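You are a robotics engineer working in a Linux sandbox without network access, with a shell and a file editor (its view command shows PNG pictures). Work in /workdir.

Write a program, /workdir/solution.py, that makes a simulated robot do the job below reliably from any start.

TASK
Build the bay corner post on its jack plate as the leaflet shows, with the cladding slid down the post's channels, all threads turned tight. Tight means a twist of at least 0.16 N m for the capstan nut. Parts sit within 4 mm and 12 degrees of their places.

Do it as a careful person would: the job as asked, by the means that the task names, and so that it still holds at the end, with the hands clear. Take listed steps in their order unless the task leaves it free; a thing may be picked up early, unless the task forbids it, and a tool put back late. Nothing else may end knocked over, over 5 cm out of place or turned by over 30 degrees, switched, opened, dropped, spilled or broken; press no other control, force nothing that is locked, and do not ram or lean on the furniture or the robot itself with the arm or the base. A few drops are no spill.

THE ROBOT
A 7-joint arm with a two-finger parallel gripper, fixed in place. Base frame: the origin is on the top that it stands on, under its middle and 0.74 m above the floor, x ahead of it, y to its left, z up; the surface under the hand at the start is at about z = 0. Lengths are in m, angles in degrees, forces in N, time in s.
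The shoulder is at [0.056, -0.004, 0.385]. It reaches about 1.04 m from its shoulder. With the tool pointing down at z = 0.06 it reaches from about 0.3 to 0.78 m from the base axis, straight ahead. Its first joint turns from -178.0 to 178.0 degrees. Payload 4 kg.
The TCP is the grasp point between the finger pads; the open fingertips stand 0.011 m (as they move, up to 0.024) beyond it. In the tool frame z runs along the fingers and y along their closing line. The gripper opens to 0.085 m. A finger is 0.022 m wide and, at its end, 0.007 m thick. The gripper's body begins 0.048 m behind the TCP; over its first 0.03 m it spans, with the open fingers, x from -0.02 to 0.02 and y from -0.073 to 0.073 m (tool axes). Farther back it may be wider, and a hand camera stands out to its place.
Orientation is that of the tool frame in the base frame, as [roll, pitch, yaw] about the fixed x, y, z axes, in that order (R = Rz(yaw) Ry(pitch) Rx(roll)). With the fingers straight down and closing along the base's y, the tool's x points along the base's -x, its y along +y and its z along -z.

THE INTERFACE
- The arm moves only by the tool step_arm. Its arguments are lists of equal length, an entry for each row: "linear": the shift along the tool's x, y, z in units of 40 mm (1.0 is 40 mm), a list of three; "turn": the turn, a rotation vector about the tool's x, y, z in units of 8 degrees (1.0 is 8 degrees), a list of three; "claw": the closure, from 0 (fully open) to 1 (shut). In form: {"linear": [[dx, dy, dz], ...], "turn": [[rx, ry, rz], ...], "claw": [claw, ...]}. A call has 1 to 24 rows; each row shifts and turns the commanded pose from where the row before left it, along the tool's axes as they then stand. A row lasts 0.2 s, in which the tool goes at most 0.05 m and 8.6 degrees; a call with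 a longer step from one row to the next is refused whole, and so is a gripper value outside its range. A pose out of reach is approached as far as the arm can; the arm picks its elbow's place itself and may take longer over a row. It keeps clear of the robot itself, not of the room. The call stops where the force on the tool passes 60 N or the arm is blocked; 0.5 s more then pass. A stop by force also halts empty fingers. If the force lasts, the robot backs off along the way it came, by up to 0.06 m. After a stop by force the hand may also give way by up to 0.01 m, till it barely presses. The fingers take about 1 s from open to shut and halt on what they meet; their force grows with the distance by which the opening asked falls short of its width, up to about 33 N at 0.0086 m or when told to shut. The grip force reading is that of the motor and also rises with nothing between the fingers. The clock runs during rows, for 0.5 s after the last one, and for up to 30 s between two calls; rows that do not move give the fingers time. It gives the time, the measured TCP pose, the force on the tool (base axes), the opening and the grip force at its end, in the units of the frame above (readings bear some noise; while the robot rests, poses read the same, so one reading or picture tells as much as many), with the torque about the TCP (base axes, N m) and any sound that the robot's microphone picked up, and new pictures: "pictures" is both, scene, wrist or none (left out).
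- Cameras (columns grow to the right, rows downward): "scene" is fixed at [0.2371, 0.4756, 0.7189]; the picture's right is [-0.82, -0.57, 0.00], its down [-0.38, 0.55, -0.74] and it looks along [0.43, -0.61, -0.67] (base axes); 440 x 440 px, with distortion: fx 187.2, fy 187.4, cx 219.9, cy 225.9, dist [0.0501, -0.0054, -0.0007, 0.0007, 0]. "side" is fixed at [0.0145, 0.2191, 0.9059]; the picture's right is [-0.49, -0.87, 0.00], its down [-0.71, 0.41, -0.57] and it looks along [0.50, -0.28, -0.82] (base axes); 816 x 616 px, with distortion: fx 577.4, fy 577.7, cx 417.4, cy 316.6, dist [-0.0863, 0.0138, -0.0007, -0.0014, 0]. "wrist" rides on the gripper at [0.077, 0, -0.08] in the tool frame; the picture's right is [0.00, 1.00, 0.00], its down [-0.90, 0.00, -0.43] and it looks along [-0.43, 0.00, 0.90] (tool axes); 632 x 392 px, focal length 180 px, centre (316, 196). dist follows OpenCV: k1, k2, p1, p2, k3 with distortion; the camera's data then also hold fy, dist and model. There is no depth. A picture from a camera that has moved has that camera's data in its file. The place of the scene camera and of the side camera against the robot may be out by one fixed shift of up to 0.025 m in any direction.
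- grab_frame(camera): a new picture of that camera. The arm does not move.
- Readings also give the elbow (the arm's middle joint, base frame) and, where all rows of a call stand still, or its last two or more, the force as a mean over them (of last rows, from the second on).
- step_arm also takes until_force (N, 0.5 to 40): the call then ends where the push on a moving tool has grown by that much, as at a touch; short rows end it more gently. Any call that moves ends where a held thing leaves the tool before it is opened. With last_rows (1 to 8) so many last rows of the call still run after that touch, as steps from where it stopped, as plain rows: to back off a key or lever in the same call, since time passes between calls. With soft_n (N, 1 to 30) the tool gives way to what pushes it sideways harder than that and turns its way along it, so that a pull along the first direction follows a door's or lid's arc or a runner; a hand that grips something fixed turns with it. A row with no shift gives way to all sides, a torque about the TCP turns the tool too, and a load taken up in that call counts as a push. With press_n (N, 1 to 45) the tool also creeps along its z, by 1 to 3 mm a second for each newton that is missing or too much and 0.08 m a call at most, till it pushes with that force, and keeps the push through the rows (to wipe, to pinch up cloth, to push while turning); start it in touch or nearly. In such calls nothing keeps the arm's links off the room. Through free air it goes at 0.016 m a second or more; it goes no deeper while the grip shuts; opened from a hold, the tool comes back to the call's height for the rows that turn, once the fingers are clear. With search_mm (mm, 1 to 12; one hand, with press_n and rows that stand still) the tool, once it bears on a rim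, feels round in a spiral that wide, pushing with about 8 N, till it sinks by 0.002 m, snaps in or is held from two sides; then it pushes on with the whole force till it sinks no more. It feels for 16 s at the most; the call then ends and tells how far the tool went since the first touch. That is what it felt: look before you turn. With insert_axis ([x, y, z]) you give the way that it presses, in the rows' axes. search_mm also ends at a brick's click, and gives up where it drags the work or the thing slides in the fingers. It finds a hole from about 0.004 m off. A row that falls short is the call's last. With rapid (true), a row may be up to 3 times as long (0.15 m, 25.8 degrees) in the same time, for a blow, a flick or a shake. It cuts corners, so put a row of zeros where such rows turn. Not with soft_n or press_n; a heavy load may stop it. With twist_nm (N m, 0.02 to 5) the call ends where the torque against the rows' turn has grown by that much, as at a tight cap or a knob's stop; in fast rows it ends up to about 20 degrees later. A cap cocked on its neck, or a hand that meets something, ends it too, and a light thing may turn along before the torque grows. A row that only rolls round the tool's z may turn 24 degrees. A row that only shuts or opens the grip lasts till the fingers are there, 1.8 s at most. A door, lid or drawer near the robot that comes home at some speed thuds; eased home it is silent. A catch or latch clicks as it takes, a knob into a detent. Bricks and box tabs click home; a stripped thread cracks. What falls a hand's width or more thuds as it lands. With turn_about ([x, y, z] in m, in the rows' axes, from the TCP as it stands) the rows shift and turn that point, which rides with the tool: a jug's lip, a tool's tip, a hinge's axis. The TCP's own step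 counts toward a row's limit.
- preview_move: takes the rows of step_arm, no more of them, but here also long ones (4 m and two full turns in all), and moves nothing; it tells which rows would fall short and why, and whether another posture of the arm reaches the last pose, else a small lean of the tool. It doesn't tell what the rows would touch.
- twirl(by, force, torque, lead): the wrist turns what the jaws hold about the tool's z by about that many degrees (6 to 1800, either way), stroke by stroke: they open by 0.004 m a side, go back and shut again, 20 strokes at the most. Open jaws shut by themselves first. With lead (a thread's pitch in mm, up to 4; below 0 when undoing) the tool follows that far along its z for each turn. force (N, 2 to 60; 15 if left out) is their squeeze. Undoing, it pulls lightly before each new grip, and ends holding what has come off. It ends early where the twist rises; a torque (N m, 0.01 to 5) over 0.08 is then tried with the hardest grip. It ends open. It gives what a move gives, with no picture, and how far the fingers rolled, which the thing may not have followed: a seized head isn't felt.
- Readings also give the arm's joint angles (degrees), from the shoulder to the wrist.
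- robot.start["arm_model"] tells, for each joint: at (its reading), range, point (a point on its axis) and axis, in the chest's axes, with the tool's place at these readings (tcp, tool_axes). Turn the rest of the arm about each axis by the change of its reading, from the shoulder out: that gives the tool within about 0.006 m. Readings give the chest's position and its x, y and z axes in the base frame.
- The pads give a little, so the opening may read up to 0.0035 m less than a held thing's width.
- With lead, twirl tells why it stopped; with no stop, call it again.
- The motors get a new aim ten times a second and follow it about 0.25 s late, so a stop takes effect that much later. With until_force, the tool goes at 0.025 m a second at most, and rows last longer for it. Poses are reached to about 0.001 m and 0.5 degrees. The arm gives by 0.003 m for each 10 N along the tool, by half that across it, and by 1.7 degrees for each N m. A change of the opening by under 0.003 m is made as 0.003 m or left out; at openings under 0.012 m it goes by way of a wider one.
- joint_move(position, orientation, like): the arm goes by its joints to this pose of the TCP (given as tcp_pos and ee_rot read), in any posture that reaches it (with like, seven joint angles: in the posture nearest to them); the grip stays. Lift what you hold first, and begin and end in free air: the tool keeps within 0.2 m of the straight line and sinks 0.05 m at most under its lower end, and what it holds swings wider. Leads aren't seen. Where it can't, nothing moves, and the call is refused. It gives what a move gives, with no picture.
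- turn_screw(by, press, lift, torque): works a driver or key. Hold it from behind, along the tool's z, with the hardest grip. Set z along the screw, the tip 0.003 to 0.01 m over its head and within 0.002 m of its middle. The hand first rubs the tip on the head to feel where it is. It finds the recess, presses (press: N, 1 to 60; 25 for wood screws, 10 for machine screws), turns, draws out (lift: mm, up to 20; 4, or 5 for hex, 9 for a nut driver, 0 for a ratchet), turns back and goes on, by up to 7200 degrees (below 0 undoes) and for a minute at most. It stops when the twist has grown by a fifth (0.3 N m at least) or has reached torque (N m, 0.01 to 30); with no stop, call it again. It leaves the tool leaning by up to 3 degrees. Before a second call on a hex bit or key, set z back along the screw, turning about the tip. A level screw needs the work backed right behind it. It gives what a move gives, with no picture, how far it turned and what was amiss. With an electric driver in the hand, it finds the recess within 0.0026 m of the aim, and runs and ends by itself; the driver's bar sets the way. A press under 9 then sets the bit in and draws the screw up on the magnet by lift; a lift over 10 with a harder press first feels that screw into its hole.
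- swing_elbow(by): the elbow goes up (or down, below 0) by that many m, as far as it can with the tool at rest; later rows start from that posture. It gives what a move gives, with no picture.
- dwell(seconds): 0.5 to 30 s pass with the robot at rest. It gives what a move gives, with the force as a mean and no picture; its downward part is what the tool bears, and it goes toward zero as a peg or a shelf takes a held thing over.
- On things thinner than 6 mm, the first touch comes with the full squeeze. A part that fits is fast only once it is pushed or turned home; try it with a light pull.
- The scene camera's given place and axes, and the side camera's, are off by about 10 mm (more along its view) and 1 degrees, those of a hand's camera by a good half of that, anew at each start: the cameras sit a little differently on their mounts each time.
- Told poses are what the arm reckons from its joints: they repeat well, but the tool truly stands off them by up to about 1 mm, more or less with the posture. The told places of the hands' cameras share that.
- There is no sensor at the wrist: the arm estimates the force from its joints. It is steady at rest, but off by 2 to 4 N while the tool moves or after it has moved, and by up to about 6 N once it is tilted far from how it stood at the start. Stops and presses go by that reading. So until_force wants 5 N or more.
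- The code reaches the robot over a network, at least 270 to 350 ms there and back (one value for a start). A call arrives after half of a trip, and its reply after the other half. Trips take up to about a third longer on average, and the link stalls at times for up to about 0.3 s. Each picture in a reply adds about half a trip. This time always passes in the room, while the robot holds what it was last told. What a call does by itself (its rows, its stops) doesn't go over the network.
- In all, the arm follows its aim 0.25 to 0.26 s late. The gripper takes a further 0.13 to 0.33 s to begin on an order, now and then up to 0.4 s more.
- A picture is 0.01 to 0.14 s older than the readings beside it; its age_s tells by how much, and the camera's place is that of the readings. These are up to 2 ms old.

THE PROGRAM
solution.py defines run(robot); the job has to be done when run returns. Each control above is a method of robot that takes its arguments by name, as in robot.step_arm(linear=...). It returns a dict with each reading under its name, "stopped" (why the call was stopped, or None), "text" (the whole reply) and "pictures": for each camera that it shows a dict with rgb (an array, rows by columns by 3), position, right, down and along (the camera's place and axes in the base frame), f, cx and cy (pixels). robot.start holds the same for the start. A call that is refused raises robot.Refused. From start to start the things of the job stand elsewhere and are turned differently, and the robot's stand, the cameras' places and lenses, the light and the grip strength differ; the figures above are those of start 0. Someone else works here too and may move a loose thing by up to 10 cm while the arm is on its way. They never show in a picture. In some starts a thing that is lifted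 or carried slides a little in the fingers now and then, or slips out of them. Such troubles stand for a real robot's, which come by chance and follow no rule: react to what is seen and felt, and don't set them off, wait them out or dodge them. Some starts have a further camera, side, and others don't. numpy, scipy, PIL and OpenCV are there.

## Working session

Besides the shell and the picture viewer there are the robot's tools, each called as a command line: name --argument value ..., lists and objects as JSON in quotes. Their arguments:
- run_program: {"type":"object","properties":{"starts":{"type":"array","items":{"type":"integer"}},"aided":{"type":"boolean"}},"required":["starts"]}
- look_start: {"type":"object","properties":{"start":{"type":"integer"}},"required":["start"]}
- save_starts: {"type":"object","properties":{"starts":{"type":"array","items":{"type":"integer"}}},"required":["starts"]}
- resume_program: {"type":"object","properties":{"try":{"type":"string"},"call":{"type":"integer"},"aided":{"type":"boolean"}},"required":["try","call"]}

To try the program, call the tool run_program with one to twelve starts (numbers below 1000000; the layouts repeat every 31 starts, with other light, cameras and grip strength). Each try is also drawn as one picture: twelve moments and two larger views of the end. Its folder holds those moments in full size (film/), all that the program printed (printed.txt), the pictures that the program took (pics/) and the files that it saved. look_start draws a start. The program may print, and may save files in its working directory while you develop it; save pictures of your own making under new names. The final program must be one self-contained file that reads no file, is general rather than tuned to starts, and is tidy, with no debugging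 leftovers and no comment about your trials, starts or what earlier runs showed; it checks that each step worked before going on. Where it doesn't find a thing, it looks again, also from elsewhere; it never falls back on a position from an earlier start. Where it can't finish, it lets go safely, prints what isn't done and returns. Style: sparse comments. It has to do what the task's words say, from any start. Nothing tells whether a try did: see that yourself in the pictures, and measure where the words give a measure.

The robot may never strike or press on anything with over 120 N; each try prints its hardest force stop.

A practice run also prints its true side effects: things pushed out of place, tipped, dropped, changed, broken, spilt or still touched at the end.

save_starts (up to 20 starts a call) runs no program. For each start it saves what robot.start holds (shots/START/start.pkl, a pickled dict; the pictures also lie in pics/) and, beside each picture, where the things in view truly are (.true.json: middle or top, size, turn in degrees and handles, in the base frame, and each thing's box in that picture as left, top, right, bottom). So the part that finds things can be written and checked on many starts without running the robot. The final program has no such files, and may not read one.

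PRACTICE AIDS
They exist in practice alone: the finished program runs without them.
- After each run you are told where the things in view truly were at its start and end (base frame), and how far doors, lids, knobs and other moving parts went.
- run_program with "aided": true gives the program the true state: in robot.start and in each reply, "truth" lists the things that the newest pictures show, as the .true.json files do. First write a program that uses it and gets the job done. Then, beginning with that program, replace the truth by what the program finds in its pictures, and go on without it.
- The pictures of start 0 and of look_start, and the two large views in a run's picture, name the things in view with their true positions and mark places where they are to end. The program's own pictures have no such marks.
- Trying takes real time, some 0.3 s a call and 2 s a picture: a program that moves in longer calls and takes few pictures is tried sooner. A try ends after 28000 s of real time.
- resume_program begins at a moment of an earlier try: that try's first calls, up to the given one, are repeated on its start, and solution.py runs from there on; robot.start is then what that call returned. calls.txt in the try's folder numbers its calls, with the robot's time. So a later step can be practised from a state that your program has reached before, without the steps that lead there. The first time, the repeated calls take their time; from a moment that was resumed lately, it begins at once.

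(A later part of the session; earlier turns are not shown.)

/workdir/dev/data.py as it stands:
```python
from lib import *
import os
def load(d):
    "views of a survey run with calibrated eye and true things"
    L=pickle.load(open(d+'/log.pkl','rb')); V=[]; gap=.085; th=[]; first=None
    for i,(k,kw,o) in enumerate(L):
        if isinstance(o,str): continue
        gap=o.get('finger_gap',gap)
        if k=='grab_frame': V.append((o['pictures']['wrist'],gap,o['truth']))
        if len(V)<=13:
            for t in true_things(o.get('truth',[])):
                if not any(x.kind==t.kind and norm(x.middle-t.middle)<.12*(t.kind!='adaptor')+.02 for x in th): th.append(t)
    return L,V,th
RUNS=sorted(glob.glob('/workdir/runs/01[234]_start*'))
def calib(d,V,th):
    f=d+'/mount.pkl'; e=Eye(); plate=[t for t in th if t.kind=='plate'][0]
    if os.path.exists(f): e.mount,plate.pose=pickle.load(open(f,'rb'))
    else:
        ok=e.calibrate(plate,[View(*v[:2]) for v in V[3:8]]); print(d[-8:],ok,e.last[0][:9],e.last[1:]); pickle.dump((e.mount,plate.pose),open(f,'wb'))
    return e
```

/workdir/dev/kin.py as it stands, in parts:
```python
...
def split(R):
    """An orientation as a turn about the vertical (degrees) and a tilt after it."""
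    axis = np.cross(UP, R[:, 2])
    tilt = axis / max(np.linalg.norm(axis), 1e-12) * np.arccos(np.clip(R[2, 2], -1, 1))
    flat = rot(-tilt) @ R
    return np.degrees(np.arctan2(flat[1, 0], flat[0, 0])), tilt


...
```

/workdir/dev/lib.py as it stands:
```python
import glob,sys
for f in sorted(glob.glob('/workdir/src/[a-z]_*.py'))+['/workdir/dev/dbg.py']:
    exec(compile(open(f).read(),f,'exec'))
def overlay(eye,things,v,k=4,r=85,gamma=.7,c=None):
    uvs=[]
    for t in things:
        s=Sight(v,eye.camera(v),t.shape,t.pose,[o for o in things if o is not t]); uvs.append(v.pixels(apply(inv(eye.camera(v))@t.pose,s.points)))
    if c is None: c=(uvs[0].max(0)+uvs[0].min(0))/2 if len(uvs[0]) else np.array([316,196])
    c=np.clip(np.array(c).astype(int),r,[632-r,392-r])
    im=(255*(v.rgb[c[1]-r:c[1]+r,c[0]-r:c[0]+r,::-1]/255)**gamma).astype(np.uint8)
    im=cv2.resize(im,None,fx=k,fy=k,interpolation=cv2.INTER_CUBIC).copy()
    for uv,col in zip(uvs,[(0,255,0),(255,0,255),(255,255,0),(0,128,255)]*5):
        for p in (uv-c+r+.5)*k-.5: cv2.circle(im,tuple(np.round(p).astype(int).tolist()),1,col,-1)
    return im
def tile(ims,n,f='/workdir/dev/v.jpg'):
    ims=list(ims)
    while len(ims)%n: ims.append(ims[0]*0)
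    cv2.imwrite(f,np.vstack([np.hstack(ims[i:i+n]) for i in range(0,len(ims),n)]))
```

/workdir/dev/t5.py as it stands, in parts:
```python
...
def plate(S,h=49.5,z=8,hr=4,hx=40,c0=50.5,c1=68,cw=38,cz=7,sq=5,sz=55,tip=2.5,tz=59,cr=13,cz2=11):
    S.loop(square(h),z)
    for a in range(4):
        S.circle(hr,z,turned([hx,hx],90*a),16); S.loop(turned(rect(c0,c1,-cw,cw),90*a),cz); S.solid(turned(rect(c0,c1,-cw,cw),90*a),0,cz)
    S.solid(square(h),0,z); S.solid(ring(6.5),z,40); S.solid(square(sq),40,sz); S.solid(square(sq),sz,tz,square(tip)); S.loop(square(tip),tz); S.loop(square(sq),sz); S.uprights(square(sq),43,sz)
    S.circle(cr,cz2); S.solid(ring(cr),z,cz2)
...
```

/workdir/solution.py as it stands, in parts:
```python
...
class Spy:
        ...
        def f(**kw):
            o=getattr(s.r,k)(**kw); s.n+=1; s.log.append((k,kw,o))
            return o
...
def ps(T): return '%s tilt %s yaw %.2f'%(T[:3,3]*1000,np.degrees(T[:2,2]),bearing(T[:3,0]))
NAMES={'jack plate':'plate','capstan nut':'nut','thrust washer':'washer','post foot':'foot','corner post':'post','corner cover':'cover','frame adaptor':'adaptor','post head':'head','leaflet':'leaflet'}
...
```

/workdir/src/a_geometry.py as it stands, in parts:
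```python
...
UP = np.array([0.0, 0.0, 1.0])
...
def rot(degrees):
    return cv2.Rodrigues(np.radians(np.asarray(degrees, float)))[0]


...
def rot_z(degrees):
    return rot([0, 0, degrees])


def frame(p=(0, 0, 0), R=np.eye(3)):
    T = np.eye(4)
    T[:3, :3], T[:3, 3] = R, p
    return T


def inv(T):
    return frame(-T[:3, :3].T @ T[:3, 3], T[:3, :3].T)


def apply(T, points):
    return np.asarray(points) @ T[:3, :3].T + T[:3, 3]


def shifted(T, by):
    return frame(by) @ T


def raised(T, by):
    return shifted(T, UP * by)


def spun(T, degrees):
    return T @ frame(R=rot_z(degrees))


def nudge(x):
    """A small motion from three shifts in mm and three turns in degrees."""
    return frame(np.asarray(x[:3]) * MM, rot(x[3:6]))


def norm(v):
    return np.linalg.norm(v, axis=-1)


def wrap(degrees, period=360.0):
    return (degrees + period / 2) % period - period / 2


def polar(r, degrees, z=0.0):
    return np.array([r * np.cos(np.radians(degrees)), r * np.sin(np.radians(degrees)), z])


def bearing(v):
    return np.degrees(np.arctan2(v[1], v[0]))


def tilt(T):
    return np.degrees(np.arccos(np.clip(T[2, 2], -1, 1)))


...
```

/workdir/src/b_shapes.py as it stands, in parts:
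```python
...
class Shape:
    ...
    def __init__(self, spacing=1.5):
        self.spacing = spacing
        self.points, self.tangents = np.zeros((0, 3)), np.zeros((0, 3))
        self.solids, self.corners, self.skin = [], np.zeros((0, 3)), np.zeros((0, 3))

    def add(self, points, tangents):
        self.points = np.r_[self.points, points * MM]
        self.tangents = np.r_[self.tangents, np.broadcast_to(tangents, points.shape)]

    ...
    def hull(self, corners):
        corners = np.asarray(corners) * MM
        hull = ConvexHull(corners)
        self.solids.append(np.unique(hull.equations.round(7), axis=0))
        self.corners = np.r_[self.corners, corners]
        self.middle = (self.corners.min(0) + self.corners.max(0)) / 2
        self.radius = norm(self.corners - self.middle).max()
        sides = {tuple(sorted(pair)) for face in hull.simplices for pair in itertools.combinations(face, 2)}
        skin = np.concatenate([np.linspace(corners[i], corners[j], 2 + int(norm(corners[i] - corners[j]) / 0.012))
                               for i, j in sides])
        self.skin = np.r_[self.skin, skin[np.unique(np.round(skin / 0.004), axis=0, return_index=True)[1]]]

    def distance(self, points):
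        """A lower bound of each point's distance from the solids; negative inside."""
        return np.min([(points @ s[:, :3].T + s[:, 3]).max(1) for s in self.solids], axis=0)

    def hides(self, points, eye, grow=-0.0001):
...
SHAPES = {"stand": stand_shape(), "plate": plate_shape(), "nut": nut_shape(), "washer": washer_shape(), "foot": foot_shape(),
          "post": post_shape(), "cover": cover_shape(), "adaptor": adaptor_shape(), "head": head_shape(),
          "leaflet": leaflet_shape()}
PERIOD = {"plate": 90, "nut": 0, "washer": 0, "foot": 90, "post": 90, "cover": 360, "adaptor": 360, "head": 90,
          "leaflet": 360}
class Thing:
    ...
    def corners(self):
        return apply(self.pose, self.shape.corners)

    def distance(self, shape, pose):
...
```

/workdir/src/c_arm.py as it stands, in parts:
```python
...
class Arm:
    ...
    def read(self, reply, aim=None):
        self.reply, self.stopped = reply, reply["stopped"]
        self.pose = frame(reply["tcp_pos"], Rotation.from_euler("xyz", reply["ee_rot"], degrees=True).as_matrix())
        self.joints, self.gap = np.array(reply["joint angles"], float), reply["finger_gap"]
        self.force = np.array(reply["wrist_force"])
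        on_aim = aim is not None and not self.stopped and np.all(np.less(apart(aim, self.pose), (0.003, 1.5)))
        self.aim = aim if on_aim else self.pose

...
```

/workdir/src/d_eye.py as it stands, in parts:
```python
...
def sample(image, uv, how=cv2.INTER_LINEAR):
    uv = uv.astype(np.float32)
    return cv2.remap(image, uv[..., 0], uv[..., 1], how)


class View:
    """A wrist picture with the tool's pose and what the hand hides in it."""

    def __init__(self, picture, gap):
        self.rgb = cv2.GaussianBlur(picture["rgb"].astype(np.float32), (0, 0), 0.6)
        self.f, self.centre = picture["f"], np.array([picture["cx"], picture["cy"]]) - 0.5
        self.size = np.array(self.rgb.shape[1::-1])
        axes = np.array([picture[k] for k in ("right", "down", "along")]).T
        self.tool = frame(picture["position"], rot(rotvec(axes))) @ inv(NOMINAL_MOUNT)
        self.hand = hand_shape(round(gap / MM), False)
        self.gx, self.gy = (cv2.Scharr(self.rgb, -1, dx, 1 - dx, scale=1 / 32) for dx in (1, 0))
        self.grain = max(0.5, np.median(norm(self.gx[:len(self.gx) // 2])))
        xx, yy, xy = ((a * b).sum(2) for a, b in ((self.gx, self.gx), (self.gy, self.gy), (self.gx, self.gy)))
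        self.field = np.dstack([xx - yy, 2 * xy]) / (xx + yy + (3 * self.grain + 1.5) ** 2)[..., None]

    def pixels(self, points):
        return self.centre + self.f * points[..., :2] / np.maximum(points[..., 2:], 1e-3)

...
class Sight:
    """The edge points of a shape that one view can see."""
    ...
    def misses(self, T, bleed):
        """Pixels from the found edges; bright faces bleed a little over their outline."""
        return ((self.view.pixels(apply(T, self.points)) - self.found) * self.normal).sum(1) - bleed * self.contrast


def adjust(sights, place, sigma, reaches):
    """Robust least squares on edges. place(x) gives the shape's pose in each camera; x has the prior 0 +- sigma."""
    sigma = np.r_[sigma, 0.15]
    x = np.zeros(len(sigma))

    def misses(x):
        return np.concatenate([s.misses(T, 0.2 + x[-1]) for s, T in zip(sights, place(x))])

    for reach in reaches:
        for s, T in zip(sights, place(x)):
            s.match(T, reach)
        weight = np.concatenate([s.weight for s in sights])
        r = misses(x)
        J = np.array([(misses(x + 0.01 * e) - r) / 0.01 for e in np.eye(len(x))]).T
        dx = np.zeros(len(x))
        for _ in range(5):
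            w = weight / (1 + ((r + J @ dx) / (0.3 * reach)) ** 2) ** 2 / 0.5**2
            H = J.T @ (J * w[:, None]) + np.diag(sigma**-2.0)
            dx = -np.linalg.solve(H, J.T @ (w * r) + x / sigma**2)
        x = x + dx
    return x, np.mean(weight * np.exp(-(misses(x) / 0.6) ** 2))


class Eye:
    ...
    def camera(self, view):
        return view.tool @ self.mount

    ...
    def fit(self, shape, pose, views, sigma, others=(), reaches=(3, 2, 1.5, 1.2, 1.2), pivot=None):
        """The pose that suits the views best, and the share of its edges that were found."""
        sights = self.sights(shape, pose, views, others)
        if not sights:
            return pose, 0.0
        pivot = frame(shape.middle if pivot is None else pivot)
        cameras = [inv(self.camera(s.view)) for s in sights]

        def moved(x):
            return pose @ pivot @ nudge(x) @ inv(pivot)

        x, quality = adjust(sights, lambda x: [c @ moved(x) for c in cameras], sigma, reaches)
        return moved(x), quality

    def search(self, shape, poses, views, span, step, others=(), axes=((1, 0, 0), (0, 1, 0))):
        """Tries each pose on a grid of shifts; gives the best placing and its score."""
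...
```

View /workdir/dev/v.jpg

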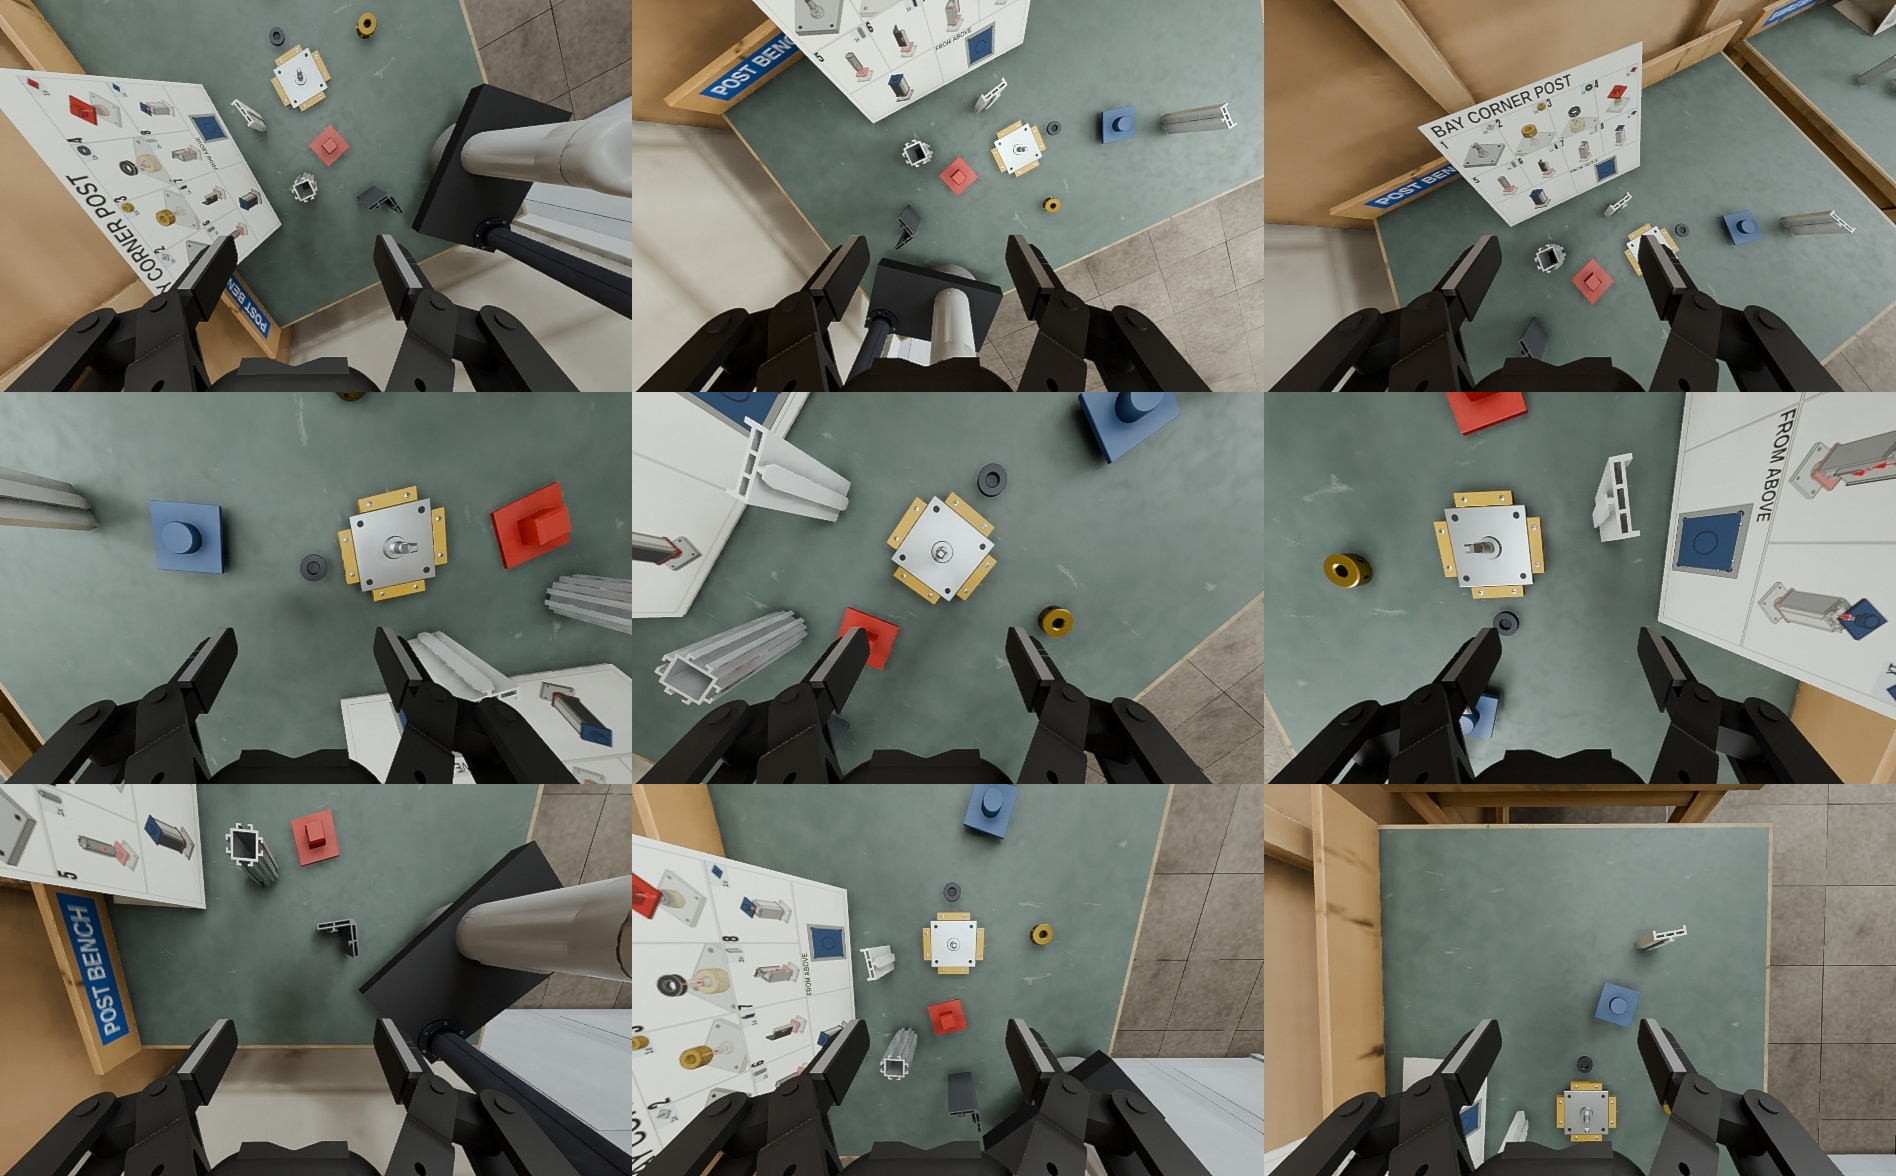

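```bash
cd /workdir; cat > src/e_finder.py <<'E'


# ---------------------------------------------------------------- finding things

# Which side of a profile is down when it lies on the bench, as a heading in its own frame.
LYING = {"post": (0, 45), "adaptor": (0, 90, 180, 160), "cover": (0, 225)}
# Logarithms of red over green, blue over green and brightness, against the bench's: lowest and highest.
COLOURS = {"foot": ((0.4, 3), (-1, 1), (-3, 3)), "head": ((-1, 0), (0.12, 2), (-3, 3)),
           "nut": ((0.1, 1), (-3, -0.1), (-3, 3)), "washer": ((-0.05, 0.2), (-0.03, 0.2), (-3, 0)),
           "cover": ((-0.05, 0.2), (-0.05, 0.2), (-3, -0.1)), "post": ((0, 0.25), (-0.1, 0.15), (-0.7, 3)),
           "adaptor": ((0, 0.25), (-0.1, 0.15), (-0.3, 3))}


def rests(kind, lying):
    """The ways a part can rest on the bench, with its middle over the origin."""
    shape = SHAPES[kind]
    for R in [np.eye(3)] + [rot([0, 90, 0]) @ rot_z(-down) for down in LYING.get(kind, ()) if lying]:
        yield frame([*-(R @ shape.middle)[:2], -(shape.corners @ R[2]).min()], R)


class Chart:
    """Edge directions on level planes over a patch of the bench, pooled over several views."""
    CELL = 0.002

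    def __init__(self, eye, views, origin, half_x, half_y):
        self.eye, self.views, self.origin = eye, views, origin
        xs, ys = (np.arange(-half, half, self.CELL) for half in (half_x, half_y))
        self.cells = np.dstack([*np.meshgrid(xs, ys), np.zeros((len(ys), len(xs)))]).astype(np.float32)
        self.layers = {}

    def layer(self, z):
        if z not in self.layers:
            total, weights = 0, 0.3
            for view in self.views:
                T = (inv(self.eye.camera(view)) @ raised(self.origin, z)).astype(np.float32)
                points = apply(T, self.cells)
                uv = view.pixels(points)
                weight = sample(view.clear(self.eye.mount), uv) * np.minimum(1.5, 0.16 / (points**2).sum(2))
                total = total + edge_field(*gradients(sample(view.rgb, uv)), view.grain) * weight[..., None]
                weights = weights + weight[..., None]
            self.layers[z] = cv2.GaussianBlur((total / weights).astype(np.float32), (0, 0), 0.6)
        return self.layers[z]

    def score(self, shape, pose, top):
        points, tangents = apply(pose, shape.points[top]), shape.tangents[top] @ pose[:3, :3].T
        double = -(tangents[:, 0] + 1j * tangents[:, 1]) ** 2
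        reach = int(shape.radius / self.CELL) + 2
        column, row = (np.round(points[:, :2] / self.CELL).astype(int) + reach).T
        levels = np.round(points[:, 2] / 0.004)
        score = 0
        for level in np.unique(levels):
            kernel, here = np.zeros((2 * reach + 1,) * 2, complex), levels == level
            np.add.at(kernel, (row[here], column[here]), double[here])
            for channel, part in zip(cv2.split(self.layer(level * 0.004)), (kernel.real, kernel.imag)):
                score = score + cv2.filter2D(channel, -1, part, borderType=cv2.BORDER_CONSTANT)
        return score / len(points)

    def propose(self, kind, rest, count, taken=()):
        """The likeliest places for a part that rests in this way, away from the things in taken."""
        shape = SHAPES[kind]
        top = (np.abs(shape.tangents @ rest[2, :3]) < 0.1) & ~shape.hides(shape.points, apply(inv(rest), UP * 9))
        period = PERIOD[kind] if tilt(rest) < 45 else 360
        poses = [frame(R=rot_z(yaw)) @ rest for yaw in np.arange(0, max(period, 1), 5)]
        best, which = np.full(self.cells.shape[:2], -1.0), np.zeros(self.cells.shape[:2], int)
        for i, pose in enumerate(poses):
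            score = self.score(shape, pose, top)
            which[score > best] = i
            best = np.maximum(best, score)
        for thing in taken:
            middles = apply(inv(thing.pose) @ self.origin, self.cells + UP * apply(rest, shape.middle)[2])
            best[thing.shape.distance(middles.reshape(-1, 3)).reshape(best.shape) < 0.008] = -1
        for _ in range(count):
            peak = np.unravel_index(best.argmax(), best.shape)
            yield best[peak], self.origin @ shifted(poses[which[peak]], self.cells[peak])
            best[norm(self.cells - self.cells[peak]) < 0.015] = -1
E
python3 - <<'E'
p='/workdir/src/d_eye.py'; s=open(p).read()
s=s.replace('''class View:
''','''def gradients(image):
    return [cv2.Scharr(image, -1, dx, 1 - dx, scale=1 / 32) for dx in (1, 0)]


def edge_field(gx, gy, grain):
    """Cosine and sine of twice the gradient's direction, fading where it is weak."""
    xx, yy, xy = (np.einsum("ijk,ijk->ij", a, b) for a, b in ((gx, gx), (gy, gy), (gx, gy)))
    return np.dstack([xx - yy, 2 * xy]) / (xx + yy + (3 * grain + 1.5) ** 2)[..., None]


class View:
''')
s=s.replace('''        self.gx, self.gy = (cv2.Scharr(self.rgb, -1, dx, 1 - dx, scale=1 / 32) for dx in (1, 0))
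        self.grain = max(0.5, np.median(norm(self.gx[:len(self.gx) // 2])))
        xx, yy, xy = ((a * b).sum(2) for a, b in ((self.gx, self.gx), (self.gy, self.gy), (self.gx, self.gy)))
        self.field = np.dstack([xx - yy, 2 * xy]) / (xx + yy + (3 * self.grain + 1.5) ** 2)[..., None]
''','''        self.gx, self.gy = gradients(self.rgb)
        self.grain = max(0.5, float(np.median(norm(self.gx[:len(self.gx) // 2]))))
        self.field = edge_field(self.gx, self.gy, self.grain)
        self.mask = None, None

    def clear(self, mount):
        """1 where the picture shows the room, 0 on the hand and at the border."""
        if self.mask[0] is not mount:
            uv = np.dstack(np.meshgrid(*(np.arange(3.5, n, 8) for n in self.size)))
            rays = np.dstack([(uv - self.centre) / self.f, np.ones(uv.shape[:2])]).reshape(-1, 3)
            hand = self.hand.hides(apply(mount, rays * 0.3), mount[:3, 3], 0.004).reshape(uv.shape[:2])
            clear = cv2.resize(np.float32(~hand), tuple(self.size.tolist()))
            self.mask = mount, np.pad(clear[3:-3, 3:-3], 3)
        return self.mask[1]
''')
open(p,'w').write(s)
E
mv src/e_mover.py src/f_mover.py; mv src/g_job.py src/h_job.py
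cd dev; cat > t16.py <<'E'
from data import *
for d in RUNS:
    L,V,th=load(d); plate=[t for t in th if t.kind=='plate'][0]; e=Eye()
    out=[]; t0=time.time()
    for v in V[:3]:
        v=View(*v[:2]); c=Chart(e,[v],frame([.45,.05,0]),.36,.46)
        P=list(c.propose('plate',next(rests('plate',False)),3))
        out.append(' '.join('%.2f(%d)'%(s,norm(p[:2,3]-plate.pose[:2,3])*1000) for s,p in P))
    print(d[-8:],' | '.join(out),'%.1f'%(time.time()-t0))
E
python3 t16.py
```

```text
2_start0 0.55(7) 0.31(12) 0.28(23) | 0.55(6) 0.30(22) 0.29(20) | 0.18(5) 0.13(479) 0.12(22) 1.0
2_start1 0.51(5) 0.27(20) 0.26(22) | 0.53(3) 0.27(19) 0.26(15) | 0.49(3) 0.25(19) 0.25(19) 1.0
_start10 0.57(5) 0.29(21) 0.28(14) | 0.55(11) 0.27(13) 0.27(25) | 0.38(14) 0.21(3) 0.21(21) 0.9
_start11 0.54(8) 0.28(15) 0.27(25) | 0.56(8) 0.28(26) 0.28(16) | 0.55(9) 0.27(10) 0.27(25) 0.9
2_start2 0.55(6) 0.30(13) 0.28(21) | 0.54(1) 0.28(19) 0.27(18) | 0.18(4) 0.15(306) 0.13(22) 0.9
2_start3 0.53(3) 0.27(22) 0.27(13) | 0.54(4) 0.28(14) 0.27(16) | 0.28(3) 0.17(13) 0.16(322) 0.9
2_start4 0.54(5) 0.27(14) 0.27(21) | 0.56(1) 0.28(17) 0.28(15) | 0.56(3) 0.28(18) 0.27(15) 0.9
2_start5 0.51(10) 0.28(16) 0.26(27) | 0.50(8) 0.27(26) 0.25(12) | 0.18(5) 0.14(285) 0.13(23) 0.9
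2_start6 0.53(0) 0.28(17) 0.27(17) | 0.57(3) 0.28(16) 0.28(18) | 0.56(3) 0.29(20) 0.27(14) 0.9
2_start7 0.50(9) 0.25(24) 0.25(13) | 0.50(11) 0.26(24) 0.26(15) | 0.51(7) 0.27(9) 0.26(18) 0.9
2_start8 0.54(6) 0.28(15) 0.27(22) | 0.55(3) 0.29(20) 0.27(17) | 0.55(3) 0.28(22) 0.28(14) 0.9
2_start9 0.54(4) 0.28(18) 0.27(21) | 0.54(6) 0.29(22) 0.28(15) | 0.54(8) 0.28(25) 0.28(16) 0.8
_start12 0.52(6) 0.27(24) 0.27(17) | 0.52(8) 0.27(19) 0.27(25) | 0.49(5) 0.27(22) 0.24(14) 0.9
_start13 0.49(10) 0.28(25) 0.26(25) | 0.49(5) 0.27(22) 0.26(15) | 0.18(4) 0.12(14) 0.12(383) 0.9
_start14 0.21(5) 0.16(434) 0.16(381) | 0.41(5) 0.22(21) 0.22(21) | 0.27(5) 0.14(555) 0.14(566) 1.0
_start15 0.54(11) 0.26(12) 0.26(27) | 0.54(14) 0.26(29) 0.26(29) | 0.27(11) 0.17(26) 0.15(9) 0.9
_start17 0.49(6) 0.26(23) 0.25(24) | 0.52(10) 0.27(26) 0.26(18) | 0.50(6) 0.26(22) 0.26(20) 0.9
_start18 0.51(13) 0.27(8) 0.26(16) | 0.50(14) 0.25(31) 0.25(15) | 0.24(15) 0.14(18) 0.13(32) 0.9
_start19 0.51(9) 0.25(28) 0.25(8) | 0.53(10) 0.26(18) 0.26(8) | 0.41(12) 0.24(22) 0.19(30) 0.8
_start20 0.50(1) 0.26(15) 0.24(17) | 0.54(2) 0.29(18) 0.27(17) | 0.48(0) 0.25(19) 0.24(18) 0.8
_start21 0.52(7) 0.27(21) 0.27(12) | 0.53(7) 0.28(20) 0.27(18) | 0.53(5) 0.28(22) 0.27(19) 0.9
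_start22 0.48(6) 0.24(18) 0.24(13) | 0.53(4) 0.26(12) 0.25(16) | 0.43(1) 0.22(15) 0.21(20) 0.9
_start28 0.48(2) 0.23(20) 0.23(16) | 0.50(2) 0.25(16) 0.24(15) | 0.21(2) 0.12(18) 0.11(517) 0.9
_start29 0.55(8) 0.29(24) 0.27(9) | 0.54(10) 0.28(19) 0.27(27) | 0.32(13) 0.17(5) 0.15(24) 0.9
```

```bash
cd /workdir/dev; cat > t17.py <<'E'
from data import *
for d in RUNS[int(sys.argv[1])::2]:
    L,V,th=load(d)
    if len(V)<13: continue
    e=calib(d,V,th); plate=[t for t in th if t.kind=='plate'][0]
    t0=time.time(); views=[View(*v[:2]) for v in V[:13]]
    c=Chart(e,views,plate.pose@frame([0,.0,0]),.56,.33); out=[]
    for k in ('foot','head','post','cover','adaptor','nut','washer'):
        P=list(c.propose(k,next(rests(k,False)),5,[plate]))
        s=''
        for sc,p in P:
            m=apply(p,SHAPES[k].middle); t=min(th,key=lambda t:norm((t.middle-m)[:2])); dd=norm((t.middle-m)[:2])
            good=t.kind==k and dd<.005 and (not PERIOD[k] or abs(wrap(bearing(p[:3,0])-bearing(t.pose[:3,0]),PERIOD[k]))<8)
            if good or not 'x' in s: s+=' %s%2d%s'%('' if good else 'x',sc*100,'' if good else t.kind[0] if dd<.04 else '-')
        out.append(k[0]+s)
    print(d[-8:],' | '.join(out),'%.1f'%(time.time()-t0),flush=True)
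E
(python3 t17.py 0 > a.txt & python3 t17.py 1 > b.txt; wait); cat a.txt b.txt | grep -v True
```

```text
2_start0 f 76 x39h | h 62 x56f | p 46 x13- | c 42 x33- | a 41 38 x36c | n 73 x46w | w 70 x54n 12.0
_start10 f 70 x32f | h 58 x55f | p 36 x14- | c 44 x29- | a 46 39 x34c | n 75 x40w | w 63 x50n 11.0
2_start2 f 77 x38h | h x61f 58 | p 33 x13- | c 40 x34- | a 49 37 x33- | n 62 x54w | w 71 x49n 12.2
2_start4 f 71 x34- | h 61 x57f | p 41 x13a | c 47 x28- | a 45 x42- 40 | n 79 x42w | w 64 x50n 12.5
2_start6 f 73 x39h | h 66 x55f | p 39 x15a | c 47 x33- | a x45- 44 38 | n 81 x49w | w 67 x57n 12.2
2_start8 f 73 x31h | h x51f 51 | p 43 x13- | c 41 x35a | a x43- 42 | n 80 x29f | w x55n 37 11.6
_start12 f 72 x36h | h x62f 60 | p 40 x15c | c 48 x34- | a 47 43 x41- | n 76 x45w | w 68 x50n 11.3
_start14 f 74 x36h | h 61 x48f | p 41 x13- | c 46 x28- | a 43 40 x40c | n 74 x42w | w 66 x49n 11.7
_start17 f 69 x31f | h x57f 52 | p 36 x16f | c 46 x30- | a 44 x41c 38 | n 74 x44w | w 62 x49n 12.0
_start19 f 73 x30h | h 59 x57f | p 39 x14- | c 45 x34- | a 46 41 x36- | n 66 x47w | w 63 x50n 10.5
_start21 f 74 x33h | h 64 x51f | p 41 x14- | c 52 x36- | a 48 x46- 38 | n 73 x41w | w 66 x53n 10.0
2_start1 f 68 x28f | h x56f 49 | p 40 x11- | c 39 x34- | a 46 x39- 34 | n 69 x36w | w 58 x47n 12.9
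_start11 f 73 x33h | h 64 x55f | p 42 x14- | c 44 x33- | a x44- 44 39 | n 80 x43w | w 69 x47n 11.9
2_start3 f 74 x34h | h 56 x52f | p 39 x14- | c 45 x31a | a 40 40 x38c | n 70 x45w | w 63 x53n 12.2
2_start5 f 71 x28f | h x52f 51 | p 32 x12a | c 42 x29- | a 42 36 x32- | n 68 x40w | w 56 x52n 13.3
_start13 f 71 x33h | h 55 x46f | p 32 x12- | c 41 x26- | a 41 38 x36- | n 67 x46w | w 65 x48n 11.4
_start15 f 75 x36h | h x60f 56 | p 41 x13- | c 43 x30- | a 50 42 x37c | n 73 x42w | w 69 x51n 11.7
_start18 f 67 x28h | h 48 x41f | p 37 x10p | c 36 x27- | a 42 35 x29c | n 69 x37w | w 62 x44n 11.8
_start20 f 72 x38h | h 59 x54f | p 42 x15- | c 43 x34- | a 41 x38- 37 | n 65 x49w | w 64 x45n 10.8
_start29 f 75 x31f | h 61 x48f | p 38 x15- | c 49 x28- | a 50 44 x32c | n 72 x40w | w 64 x52n 12.2
```

```bash
cd /workdir; python3 - <<'E'
p='/workdir/src/d_eye.py'; s=open(p).read()
s=s.replace('''        """The pose that suits the views best, and the share of its edges that were found."""''','''        """The pose that suits the views best, and the share of its edges that were found. sigma is in base axes."""''')
s=s.replace('''        pivot = frame(shape.middle if pivot is None else pivot)
''','''        pivot = frame(apply(pose, shape.middle) if pivot is None else pivot)
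''').replace("return pose @ pivot @ nudge(x) @ inv(pivot)","return pivot @ nudge(x) @ inv(pivot) @ pose")
s=s.replace("sigma = np.r_[sigma, 0.15]","sigma = np.r_[sigma, 0.2]").replace("s.misses(T, 0.2 + x[-1])","s.misses(T, x[-1] - 0.1)")
open(p,'w').write(s)
p='/workdir/src/e_finder.py'; s=open(p).read()
s=s.replace('''    CELL = 0.002

    def __init__(self, eye, views, origin, half_x, half_y):
        self.eye, self.views, self.origin = eye, views, origin
        xs, ys = (np.arange(-half, half, self.CELL) for half in (half_x, half_y))''','''
    def __init__(self, eye, views, origin, half_x, half_y, cell=0.002):
        self.eye, self.views, self.origin, self.cell = eye, views, origin, cell
        xs, ys = (np.arange(-half, half, cell) for half in (half_x, half_y))''').replace('self.CELL','self.cell')
s=s.replace("def propose(self, kind, rest, count, taken=()):","def propose(self, kind, rest, count, taken=(), yaws=None):")
s=s.replace("for yaw in np.arange(0, max(period, 1), 5)]","for yaw in yaws or range(0, max(period, 1), 5)]")
s=s.replace("< 0.015] = -1","< 7 * self.cell] = -1")
s+='''

def tint(eye, thing, views, others):
    """A thing's colour against the bench's, as in COLOURS."""
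    shape, colours = thing.shape, []
    skin = shape.skin[shape.distance(shape.skin) < 0.001]
    inside = apply(thing.pose, shape.core)
    for view in views:
        camera = eye.camera(view)
        ring = np.array([polar(r, a) for r in (0.07, 0.1, 0.13) for a in range(0, 360, 15)]) + thing.middle * [1, 1, 0]
        both = []
        for points, blockers in ((inside, others), (ring, others + [thing])):
            uv = view.pixels(apply(inv(camera), points))[None]
            keep = sample(view.clear(eye.mount), uv)[0] > 0.9
            for t in blockers:
                keep &= ~t.shape.hides(apply(inv(t.pose), points), apply(inv(t.pose), camera[:3, 3]))
            both.append(np.log(sample(view.rgb, uv)[0][keep] + 8))
        if min(map(len, both)) >= 5:
            basis = np.array([[1, -1, 0], [0, -1, 1], [1 / 3] * 3]).T
            colours.append(np.median(both[0] @ basis, axis=0) - np.median(both[1] @ basis, axis=0))
    return np.median(colours, axis=0) if colours else np.zeros(3)
'''
s=s.replace("    skin = shape.skin[shape.distance(shape.skin) < 0.001]\n","")
open(p,'w').write(s)
p='/workdir/src/b_shapes.py'; s=open(p).read()
s=s.replace("self.solids, self.corners, self.skin = [], np.zeros((0, 3)), np.zeros((0, 3))","self.solids, self.corners, self.skin, self.core = [], np.zeros((0, 3)), np.zeros((0, 3)), np.zeros((0, 3))")
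s=s.replace("        self.middle = (self","        self.core = np.r_[self.core, 0.7 * corners + 0.3 * corners.mean(0)]\n        self.middle = (self")
open(p,'w').write(s)
E
cd dev; cat > t18.py <<'E'
from data import *
for d in RUNS[int(sys.argv[1])::2]:
    L,V,th=load(d)
    if len(V)<13: continue
    e=calib(d,V,th); plate=[t for t in th if t.kind=='plate'][0]
    t0=time.time(); views=[View(*v[:2]) for v in V[:8]]
    c=Chart(e,views,plate.pose,.5,.5,.005); out=[]
    yaws=[q+a for q in range(0,360,90) for a in range(-20,21,2)]
    for sc,p in c.propose('leaflet',next(rests('leaflet',False)),4,[plate],yaws):
        S=SHAPES['leaflet']
        p,s2=e.search(S,[p],views[:3],.04,.002,axes=(p[:3,0],p[:3,1]*.1))
        p,q=e.fit(S,p,views,[8,8,1,.1,.1,2],reaches=(5,3,2,1.5))
        r=inv(plate.pose)@p
        out.append('%.2f %.2f %.2f (%d %d %d)'%(sc,s2,q,r[0,3]*1000,r[1,3]*1000,bearing(r[:3,0])))
    print(d[-8:],' | '.join(out),'%.1f'%(time.time()-t0),flush=True)
E
(python3 t18.py 0 > a.txt & python3 t18.py 1 > b.txt; wait); cat a.txt b.txt | grep -v True
```

```text
2_start0 0.74 0.87 0.83 (-97 235 -3) | 0.69 0.88 0.83 (-97 235 -3) | 0.68 0.78 0.83 (-97 235 -3) | 0.63 0.50 0.52 (9 229 -3) 1.4
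_start10 0.74 0.86 0.69 (51 246 2) | 0.67 0.85 0.69 (51 246 2) | 0.67 0.84 0.70 (51 246 2) | 0.61 0.47 0.47 (-19 245 2) 1.4
2_start2 0.76 0.90 0.79 (11 215 2) | 0.71 0.88 0.79 (11 215 2) | 0.69 0.89 0.79 (11 215 2) | 0.64 0.55 0.49 (61 218 2) 1.4
2_start4 0.68 0.79 0.69 (-37 232 -1) | 0.63 0.80 0.69 (-37 232 -1) | 0.63 0.78 0.69 (-37 232 -1) | 0.58 0.44 0.45 (12 231 -1) 1.3
2_start6 0.70 0.92 0.82 (-17 223 1) | 0.66 0.88 0.82 (-17 223 1) | 0.66 0.91 0.82 (-17 223 1) | 0.61 0.45 0.49 (30 224 1) 1.4
2_start8 0.65 0.85 0.65 (22 242 -2) | 0.60 0.84 0.65 (22 242 -2) | 0.58 0.84 0.65 (22 242 -2) | 0.55 0.47 0.35 (-51 244 -2) 1.4
_start12 0.65 0.59 0.83 (-66 -405 0) | 0.63 0.52 0.76 (-29 -405 0) | 0.62 0.61 0.83 (-77 -406 0) | 0.61 0.38 0.24 (43 -400 1) 1.3
_start14 0.74 0.86 0.80 (-104 236 6) | 0.73 0.87 0.81 (-104 236 6) | 0.69 0.51 0.60 (-113 236 6) | 0.66 0.42 0.49 (-175 229 6) 1.4
_start17 0.66 0.51 0.55 (-12 -395 0) | 0.64 0.49 0.58 (16 -394 0) | 0.63 0.52 0.55 (-24 -395 0) | 0.62 0.47 0.62 (47 -394 0) 1.3
_start19 0.56 0.67 0.67 (110 -416 0) | 0.56 0.88 0.85 (56 224 -12) | 0.55 0.66 0.65 (138 -416 0) | 0.53 0.65 0.69 (195 -416 0) 1.3
_start21 0.68 0.91 0.84 (36 261 -1) | 0.67 0.77 0.85 (-50 -396 0) | 0.65 0.77 0.85 (-65 -396 0) | 0.64 0.76 0.84 (-7 -396 0) 1.2
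2_start1 0.71 0.65 0.60 (-1 -397 0) | 0.71 0.68 0.69 (71 -402 0) | 0.69 0.62 0.56 (-42 -397 0) | 0.68 0.70 0.69 (70 -402 0) 1.3
_start11 0.53 0.78 0.70 (36 224 5) | 0.52 0.78 0.70 (36 224 5) | 0.51 0.30 0.39 (-60 -397 0) | 0.50 0.30 0.40 (-24 -397 0) 1.3
2_start3 0.79 0.91 0.82 (-17 220 2) | 0.76 0.89 0.82 (-17 220 2) | 0.73 0.67 0.77 (-22 221 2) | 0.73 0.49 0.57 (29 222 2) 1.4
2_start5 0.71 0.89 0.61 (62 217 0) | 0.65 0.90 0.61 (62 217 0) | 0.64 0.85 0.61 (62 217 0) | 0.60 0.56 0.38 (131 217 0) 1.4
_start13 0.66 0.82 0.53 (-33 256 -1) | 0.63 0.81 0.53 (-33 256 -1) | 0.62 0.77 0.53 (-33 256 -1) | 0.58 0.44 0.29 (9 255 -1) 1.5
_start15 0.81 0.90 0.84 (15 253 0) | 0.75 0.89 0.85 (15 253 0) | 0.74 0.87 0.85 (15 253 0) | 0.70 0.48 0.55 (122 254 0) 1.4
_start18 0.78 0.86 0.79 (33 260 1) | 0.73 0.84 0.79 (33 260 1) | 0.73 0.85 0.79 (33 260 1) | 0.68 0.48 0.53 (-39 258 1) 1.4
_start20 0.67 0.90 0.86 (-89 224 3) | 0.64 0.85 0.86 (-89 224 3) | 0.63 0.87 0.86 (-89 224 3) | 0.58 0.44 0.53 (-40 227 3) 1.4
_start29 0.68 0.79 0.71 (0 257 2) | 0.64 0.77 0.71 (0 257 2) | 0.59 0.76 0.71 (0 257 2) | 0.56 0.41 0.45 (-72 253 2) 1.4
```

```bash
cd /workdir; python3 - <<'E'
p='/workdir/src/e_finder.py'; s=open(p).read()
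s=s.replace('''        top = (np.abs(shape.tangents @ rest[2, :3]) < 0.1) & ~shape.hides(shape.points, apply(inv(rest), UP * 9))
''','''        up = rest[2, :3]
        top = (np.abs(shape.tangents @ up) < 0.1) & ~shape.hides(shape.points + up * 0.0025, up * 9, 0.0005)
''')
s+='''

def nearest_views(eye, thing, views, others, count=4):
    """The views that show the thing largest and most completely."""
    def worth(view):
        camera = eye.camera(view)
        return len(Sight(view, camera, thing.shape, thing.pose, others)) / norm(camera[:3, 3] - thing.middle)

    near = sorted(views, key=lambda v: norm(eye.camera(v)[:3, 3] - thing.middle))[:2 * count]
    return sorted(near, key=worth)[-count:]


def judge(eye, thing, views, others, sigma):
    """Fits the thing to the views; gives how well its edges and its colour agree."""
    views = nearest_views(eye, thing, views, others)
    thing.pose, quality = eye.fit(thing.shape, thing.pose, views, sigma, others, (2.5, 2, 1.5, 1.2, 1.2))
    score = eye.search(thing.shape, [thing.pose], views, 0, 1, others)[1]
    colour, (low, high) = tint(eye, thing, views, others), np.transpose(COLOURS[thing.kind])
    off = np.maximum(0, np.maximum(low - colour, colour - high)) / [0.08, 0.08, 0.3]
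    thing.dbg = quality, score, colour
    return (quality + score) / 2 * np.exp(-off @ off)
'''
open(p,'w').write(s)
E
cd dev; cat > t19.py <<'E'
from data import *
def leaflet(e,plate,views):
    best=(-1,)
    for q in range(0,360,90):
        c=Chart(e,views,spun(plate.pose,q)@frame([0,.33,0]),.42,.2,.005)
        sc,p=next(c.propose('leaflet',next(rests('leaflet',False)),1,[plate],range(-20,21,2)))
        S=SHAPES['leaflet']
        p,s2=e.search(S,[p],views[:3],.04,.002,axes=(p[:3,0],p[:3,1]*.1))
        if s2>best[0]: best=(s2,p)
    return Thing('leaflet',best[1])
if __name__=='__main__':
  lying=int(sys.argv[2])
  for d in RUNS[int(sys.argv[1])::2]:
    L,V,th=load(d)
    if len(V)<(19 if lying else 13): continue
    e=calib(d,V,th); plate=[t for t in th if t.kind=='plate'][0]
    t0=time.time(); views=[View(*v[:2]) for v in V[:13]]
    lf=leaflet(e,plate,views[:8]); known=[plate,lf,Thing('stand',frame())]
    tr=[(t.kind,t.middle) for t in th]
    if lying:
        views=[View(*v[:2]) for v in V[-5:]]; tr=[(NAMES.get(t['name']),np.array(t['centre'])) for v in V[-5:] for t in v[2]]
    c=Chart(e,views,plate.pose@frame([0,.0,0]),.56,.33); print(d[-8:],ps(inv(plate.pose)@lf.pose)); found=[]
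    for k in ('foot','head','nut','post','cover','adaptor','adaptor','washer'):
        R=[]
        for ri,rest in enumerate(rests(k,lying)):
            for sc,p in c.propose(k,rest,3,known):
                t=Thing(k,p); m=judge(e,t,views,known,[3,3,.5,.1,.1,4] if not lying else [3,3,2,2,2,4])
                dd=min([norm((x-t.middle)[:2]) for kk,x in tr if kk==k]+[9])
                R.append((m,sc,ri,dd,t))
        R.sort(key=lambda r:-r[0]); known.append(R[0][4]); found.append(R[0][4])
        f=[r for r in R if r[3]>.02][:1]; g=[r for r in R if r[3]<=.02 and r[2]!=R[0][2]][:1]
        print('  %-7s'%k,' | '.join('m%.2f p%.2f r%d d%3d q%.2f s%.2f %s'%(m,sc,ri,dd*1000,*t.dbg) for m,sc,ri,dd,t in R[:1]+f+g),'BAD' if R[0][3]>.006 else '')
    pickle.dump([(t.kind,t.pose) for t in found],open(d+'/found%d.pkl'%lying,'wb'))
    print('  %.1f s'%(time.time()-t0),flush=True)
E
(python3 t19.py 0 0 > a.txt & python3 t19.py 1 0 > b.txt; wait); head -20 a.txt; cat a.txt b.txt | grep BAD; cat a.txt b.txt | python3 -c "
import sys,re,collections
D=collections.defaultdict(list)
for l in sys.stdin:
    m=re.findall(r'm(-?\d\.\d\d)',l)
    if m: D[l.split()[0]].append([float(x) for x in (m+['0'])[:2]])
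for k,v in D.items(): print(k,'true',sorted(x[0] for x in v)[:4],'false',sorted(x[1] for x in v)[-4:])"; grep start a.txt b.txt
```

```text
2_start0 [-99.89 236.4    0.  ] tilt [0. 0.] yaw -4.00
  foot    m0.75 p0.75 r0 d  0 q0.65 s0.85 [ 1.06 -0.17 -0.07] | m0.00 p0.32 r0 d446 q0.23 s0.25 [-0.12  0.24  0.01] 
  head    m0.73 p0.73 r0 d  0 q0.66 s0.80 [-0.11  0.24  0.05] 
  nut     m0.73 p0.83 r0 d  0 q0.60 s0.87 [ 0.33 -1.19 -0.39] | m0.00 p0.42 r0 d211 q0.22 s0.40 [ 0.05  0.08 -0.38] 
  post    m0.71 p0.53 r0 d  0 q0.73 s0.68 [0.09 0.05 0.27] | m0.15 p0.14 r0 d201 q0.21 s0.09 [ 0.04  0.07 -0.34] 
  cover   m0.61 p0.51 r0 d  1 q0.61 s0.61 [ 0.06  0.09 -0.37] | m0.19 p0.41 r0 d930 q0.18 s0.25 [0.01 0.   0.02] 
  adaptor m0.82 p0.51 r0 d  0 q0.79 s0.84 [0.1  0.05 0.46] | m0.13 p0.36 r0 d431 q0.14 s0.12 [-0.01  0.    0.02] 
  adaptor m0.72 p0.50 r0 d  0 q0.74 s0.71 [ 0.07 -0.01 -0.14] | m0.19 p0.36 r0 d392 q0.18 s0.19 [-0.01  0.    0.01] 
  washer  m0.74 p0.70 r0 d  1 q0.68 s0.80 [ 0.05  0.1  -0.35] | m-0.19 p0.23 r0 d177 q0.62 s-1.00 [0. 0. 0.] 
  20.0 s
_start10 [ 52.41 247.5    0.  ] tilt [0. 0.] yaw 2.00
  foot    m0.73 p0.68 r0 d  1 q0.66 s0.79 [ 1.18 -0.22 -0.14] | m0.00 p0.30 r0 d457 q0.26 s0.44 [-0.21  0.32 -0.14] 
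  head    m0.71 p0.67 r0 d  2 q0.65 s0.78 [-0.21  0.3  -0.1 ] 
  nut     m0.64 p0.86 r0 d  2 q0.43 s0.85 [ 0.22 -0.37  0.29] | m0.02 p0.37 r0 d137 q0.18 s0.31 [ 0.06  0.01 -0.89] 
  post    m0.63 p0.42 r0 d  2 q0.65 s0.62 [0.09 0.06 0.18] | m0.19 p0.16 r0 d240 q0.19 s0.18 [ 0.02  0.02 -0.43] 
  cover   m0.60 p0.52 r0 d  0 q0.55 s0.66 [ 0.05  0.05 -0.64] | m0.33 p0.33 r0 d299 q0.35 s0.33 [ 0.09 -0.01 -0.05] 
  adaptor m0.77 p0.53 r0 d  1 q0.75 s0.80 [0.12 0.03 0.41] | m0.15 p0.37 r0 d382 q0.17 s0.13 [-0.01  0.    0.  ] 
  adaptor m0.70 p0.52 r0 d  1 q0.68 s0.73 [0.11 0.01 0.27] | m0.15 p0.37 r0 d382 q0.17 s0.13 [-0.01  0.    0.  ] 
  washer  m0.66 p0.64 r0 d  1 q0.60 s0.71 [ 0.13  0.05 -0.95] | m0.10 p0.18 r0 d281 q0.09 s0.12 [-0.    0.   -0.04] 
  18.0 s
  adaptor m0.21 p0.44 r0 d 65 q0.21 s0.20 [0.11 0.07 0.35] | m0.21 p0.44 r0 d 65 q0.21 s0.20 [0.11 0.07 0.35] BAD
foot true [0.69, 0.7, 0.7, 0.7] false [0.0, 0.0, 0.0, 0.0]
head true [0.54, 0.6, 0.62, 0.62] false [0.18, 0.23, 0.25, 0.28]
nut true [0.63, 0.64, 0.66, 0.67] false [0.01, 0.01, 0.02, 0.02]
post true [0.5, 0.51, 0.52, 0.55] false [0.17, 0.17, 0.19, 0.23]
cover true [0.52, 0.53, 0.59, 0.6] false [0.32, 0.33, 0.34, 0.36]
adaptor true [0.21, 0.48, 0.56, 0.59] false [0.26, 0.26, 0.26, 0.26]
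washer true [0.57, 0.62, 0.63, 0.65] false [0.25, 0.26, 0.27, 0.3]
a.txt:2_start0 [-99.89 236.4    0.  ] tilt [0. 0.] yaw -4.00
a.txt:_start10 [ 52.41 247.5    0.  ] tilt [0. 0.] yaw 2.00
a.txt:2_start2 [ 12.41 217.15   0.  ] tilt [0. 0.] yaw 2.00
a.txt:2_start4 [-35.  234.3   0. ] tilt [0. 0.] yaw 0.00
a.txt:2_start6 [-16.63 223.36   0.  ] tilt [0. 0.] yaw 2.00
a.txt:2_start8 [ 23.64 243.89   0.  ] tilt [0. 0.] yaw -2.00
a.txt:_start12 [-29.61 232.83   0.  ] tilt [0. 0.] yaw 2.00
a.txt:_start14 [-105.02  236.12    0.  ] tilt [0. 0.] yaw 6.00
a.txt:_start17 [-12.8  257.66   0.  ] tilt [0. 0.] yaw -4.00
a.txt:_start19 [ 58.19 227.     0.  ] tilt [0. 0.] yaw -12.00
a.txt:_start21 [ 36.61 262.96   0.  ] tilt [0. 0.] yaw -2.00
b.txt:2_start1 [ 73.98 240.28   0.  ] tilt [0. 0.] yaw 4.00
b.txt:_start11 [ 39.27 225.91   0.  ] tilt [0. 0.] yaw 6.00
b.txt:2_start3 [-18.7  220.64   0.  ] tilt [0. 0.] yaw 2.00
b.txt:2_start5 [ 63.  217.9   0. ] tilt [0. 0.] yaw -0.00
b.txt:_start13 [-34.47 255.62   0.  ] tilt [0. 0.] yaw -2.00
b.txt:_start15 [ 15.  254.3   0. ] tilt [0. 0.] yaw 0.00
b.txt:_start18 [ 34.43 261.62   0.  ] tilt [0. 0.] yaw 2.00
b.txt:_start20 [-87.35 225.15   0.  ] tilt [0. 0.] yaw 4.00
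b.txt:_start29 [ -2.57 256.9    0.  ] tilt [0. 0.] yaw 2.00
```

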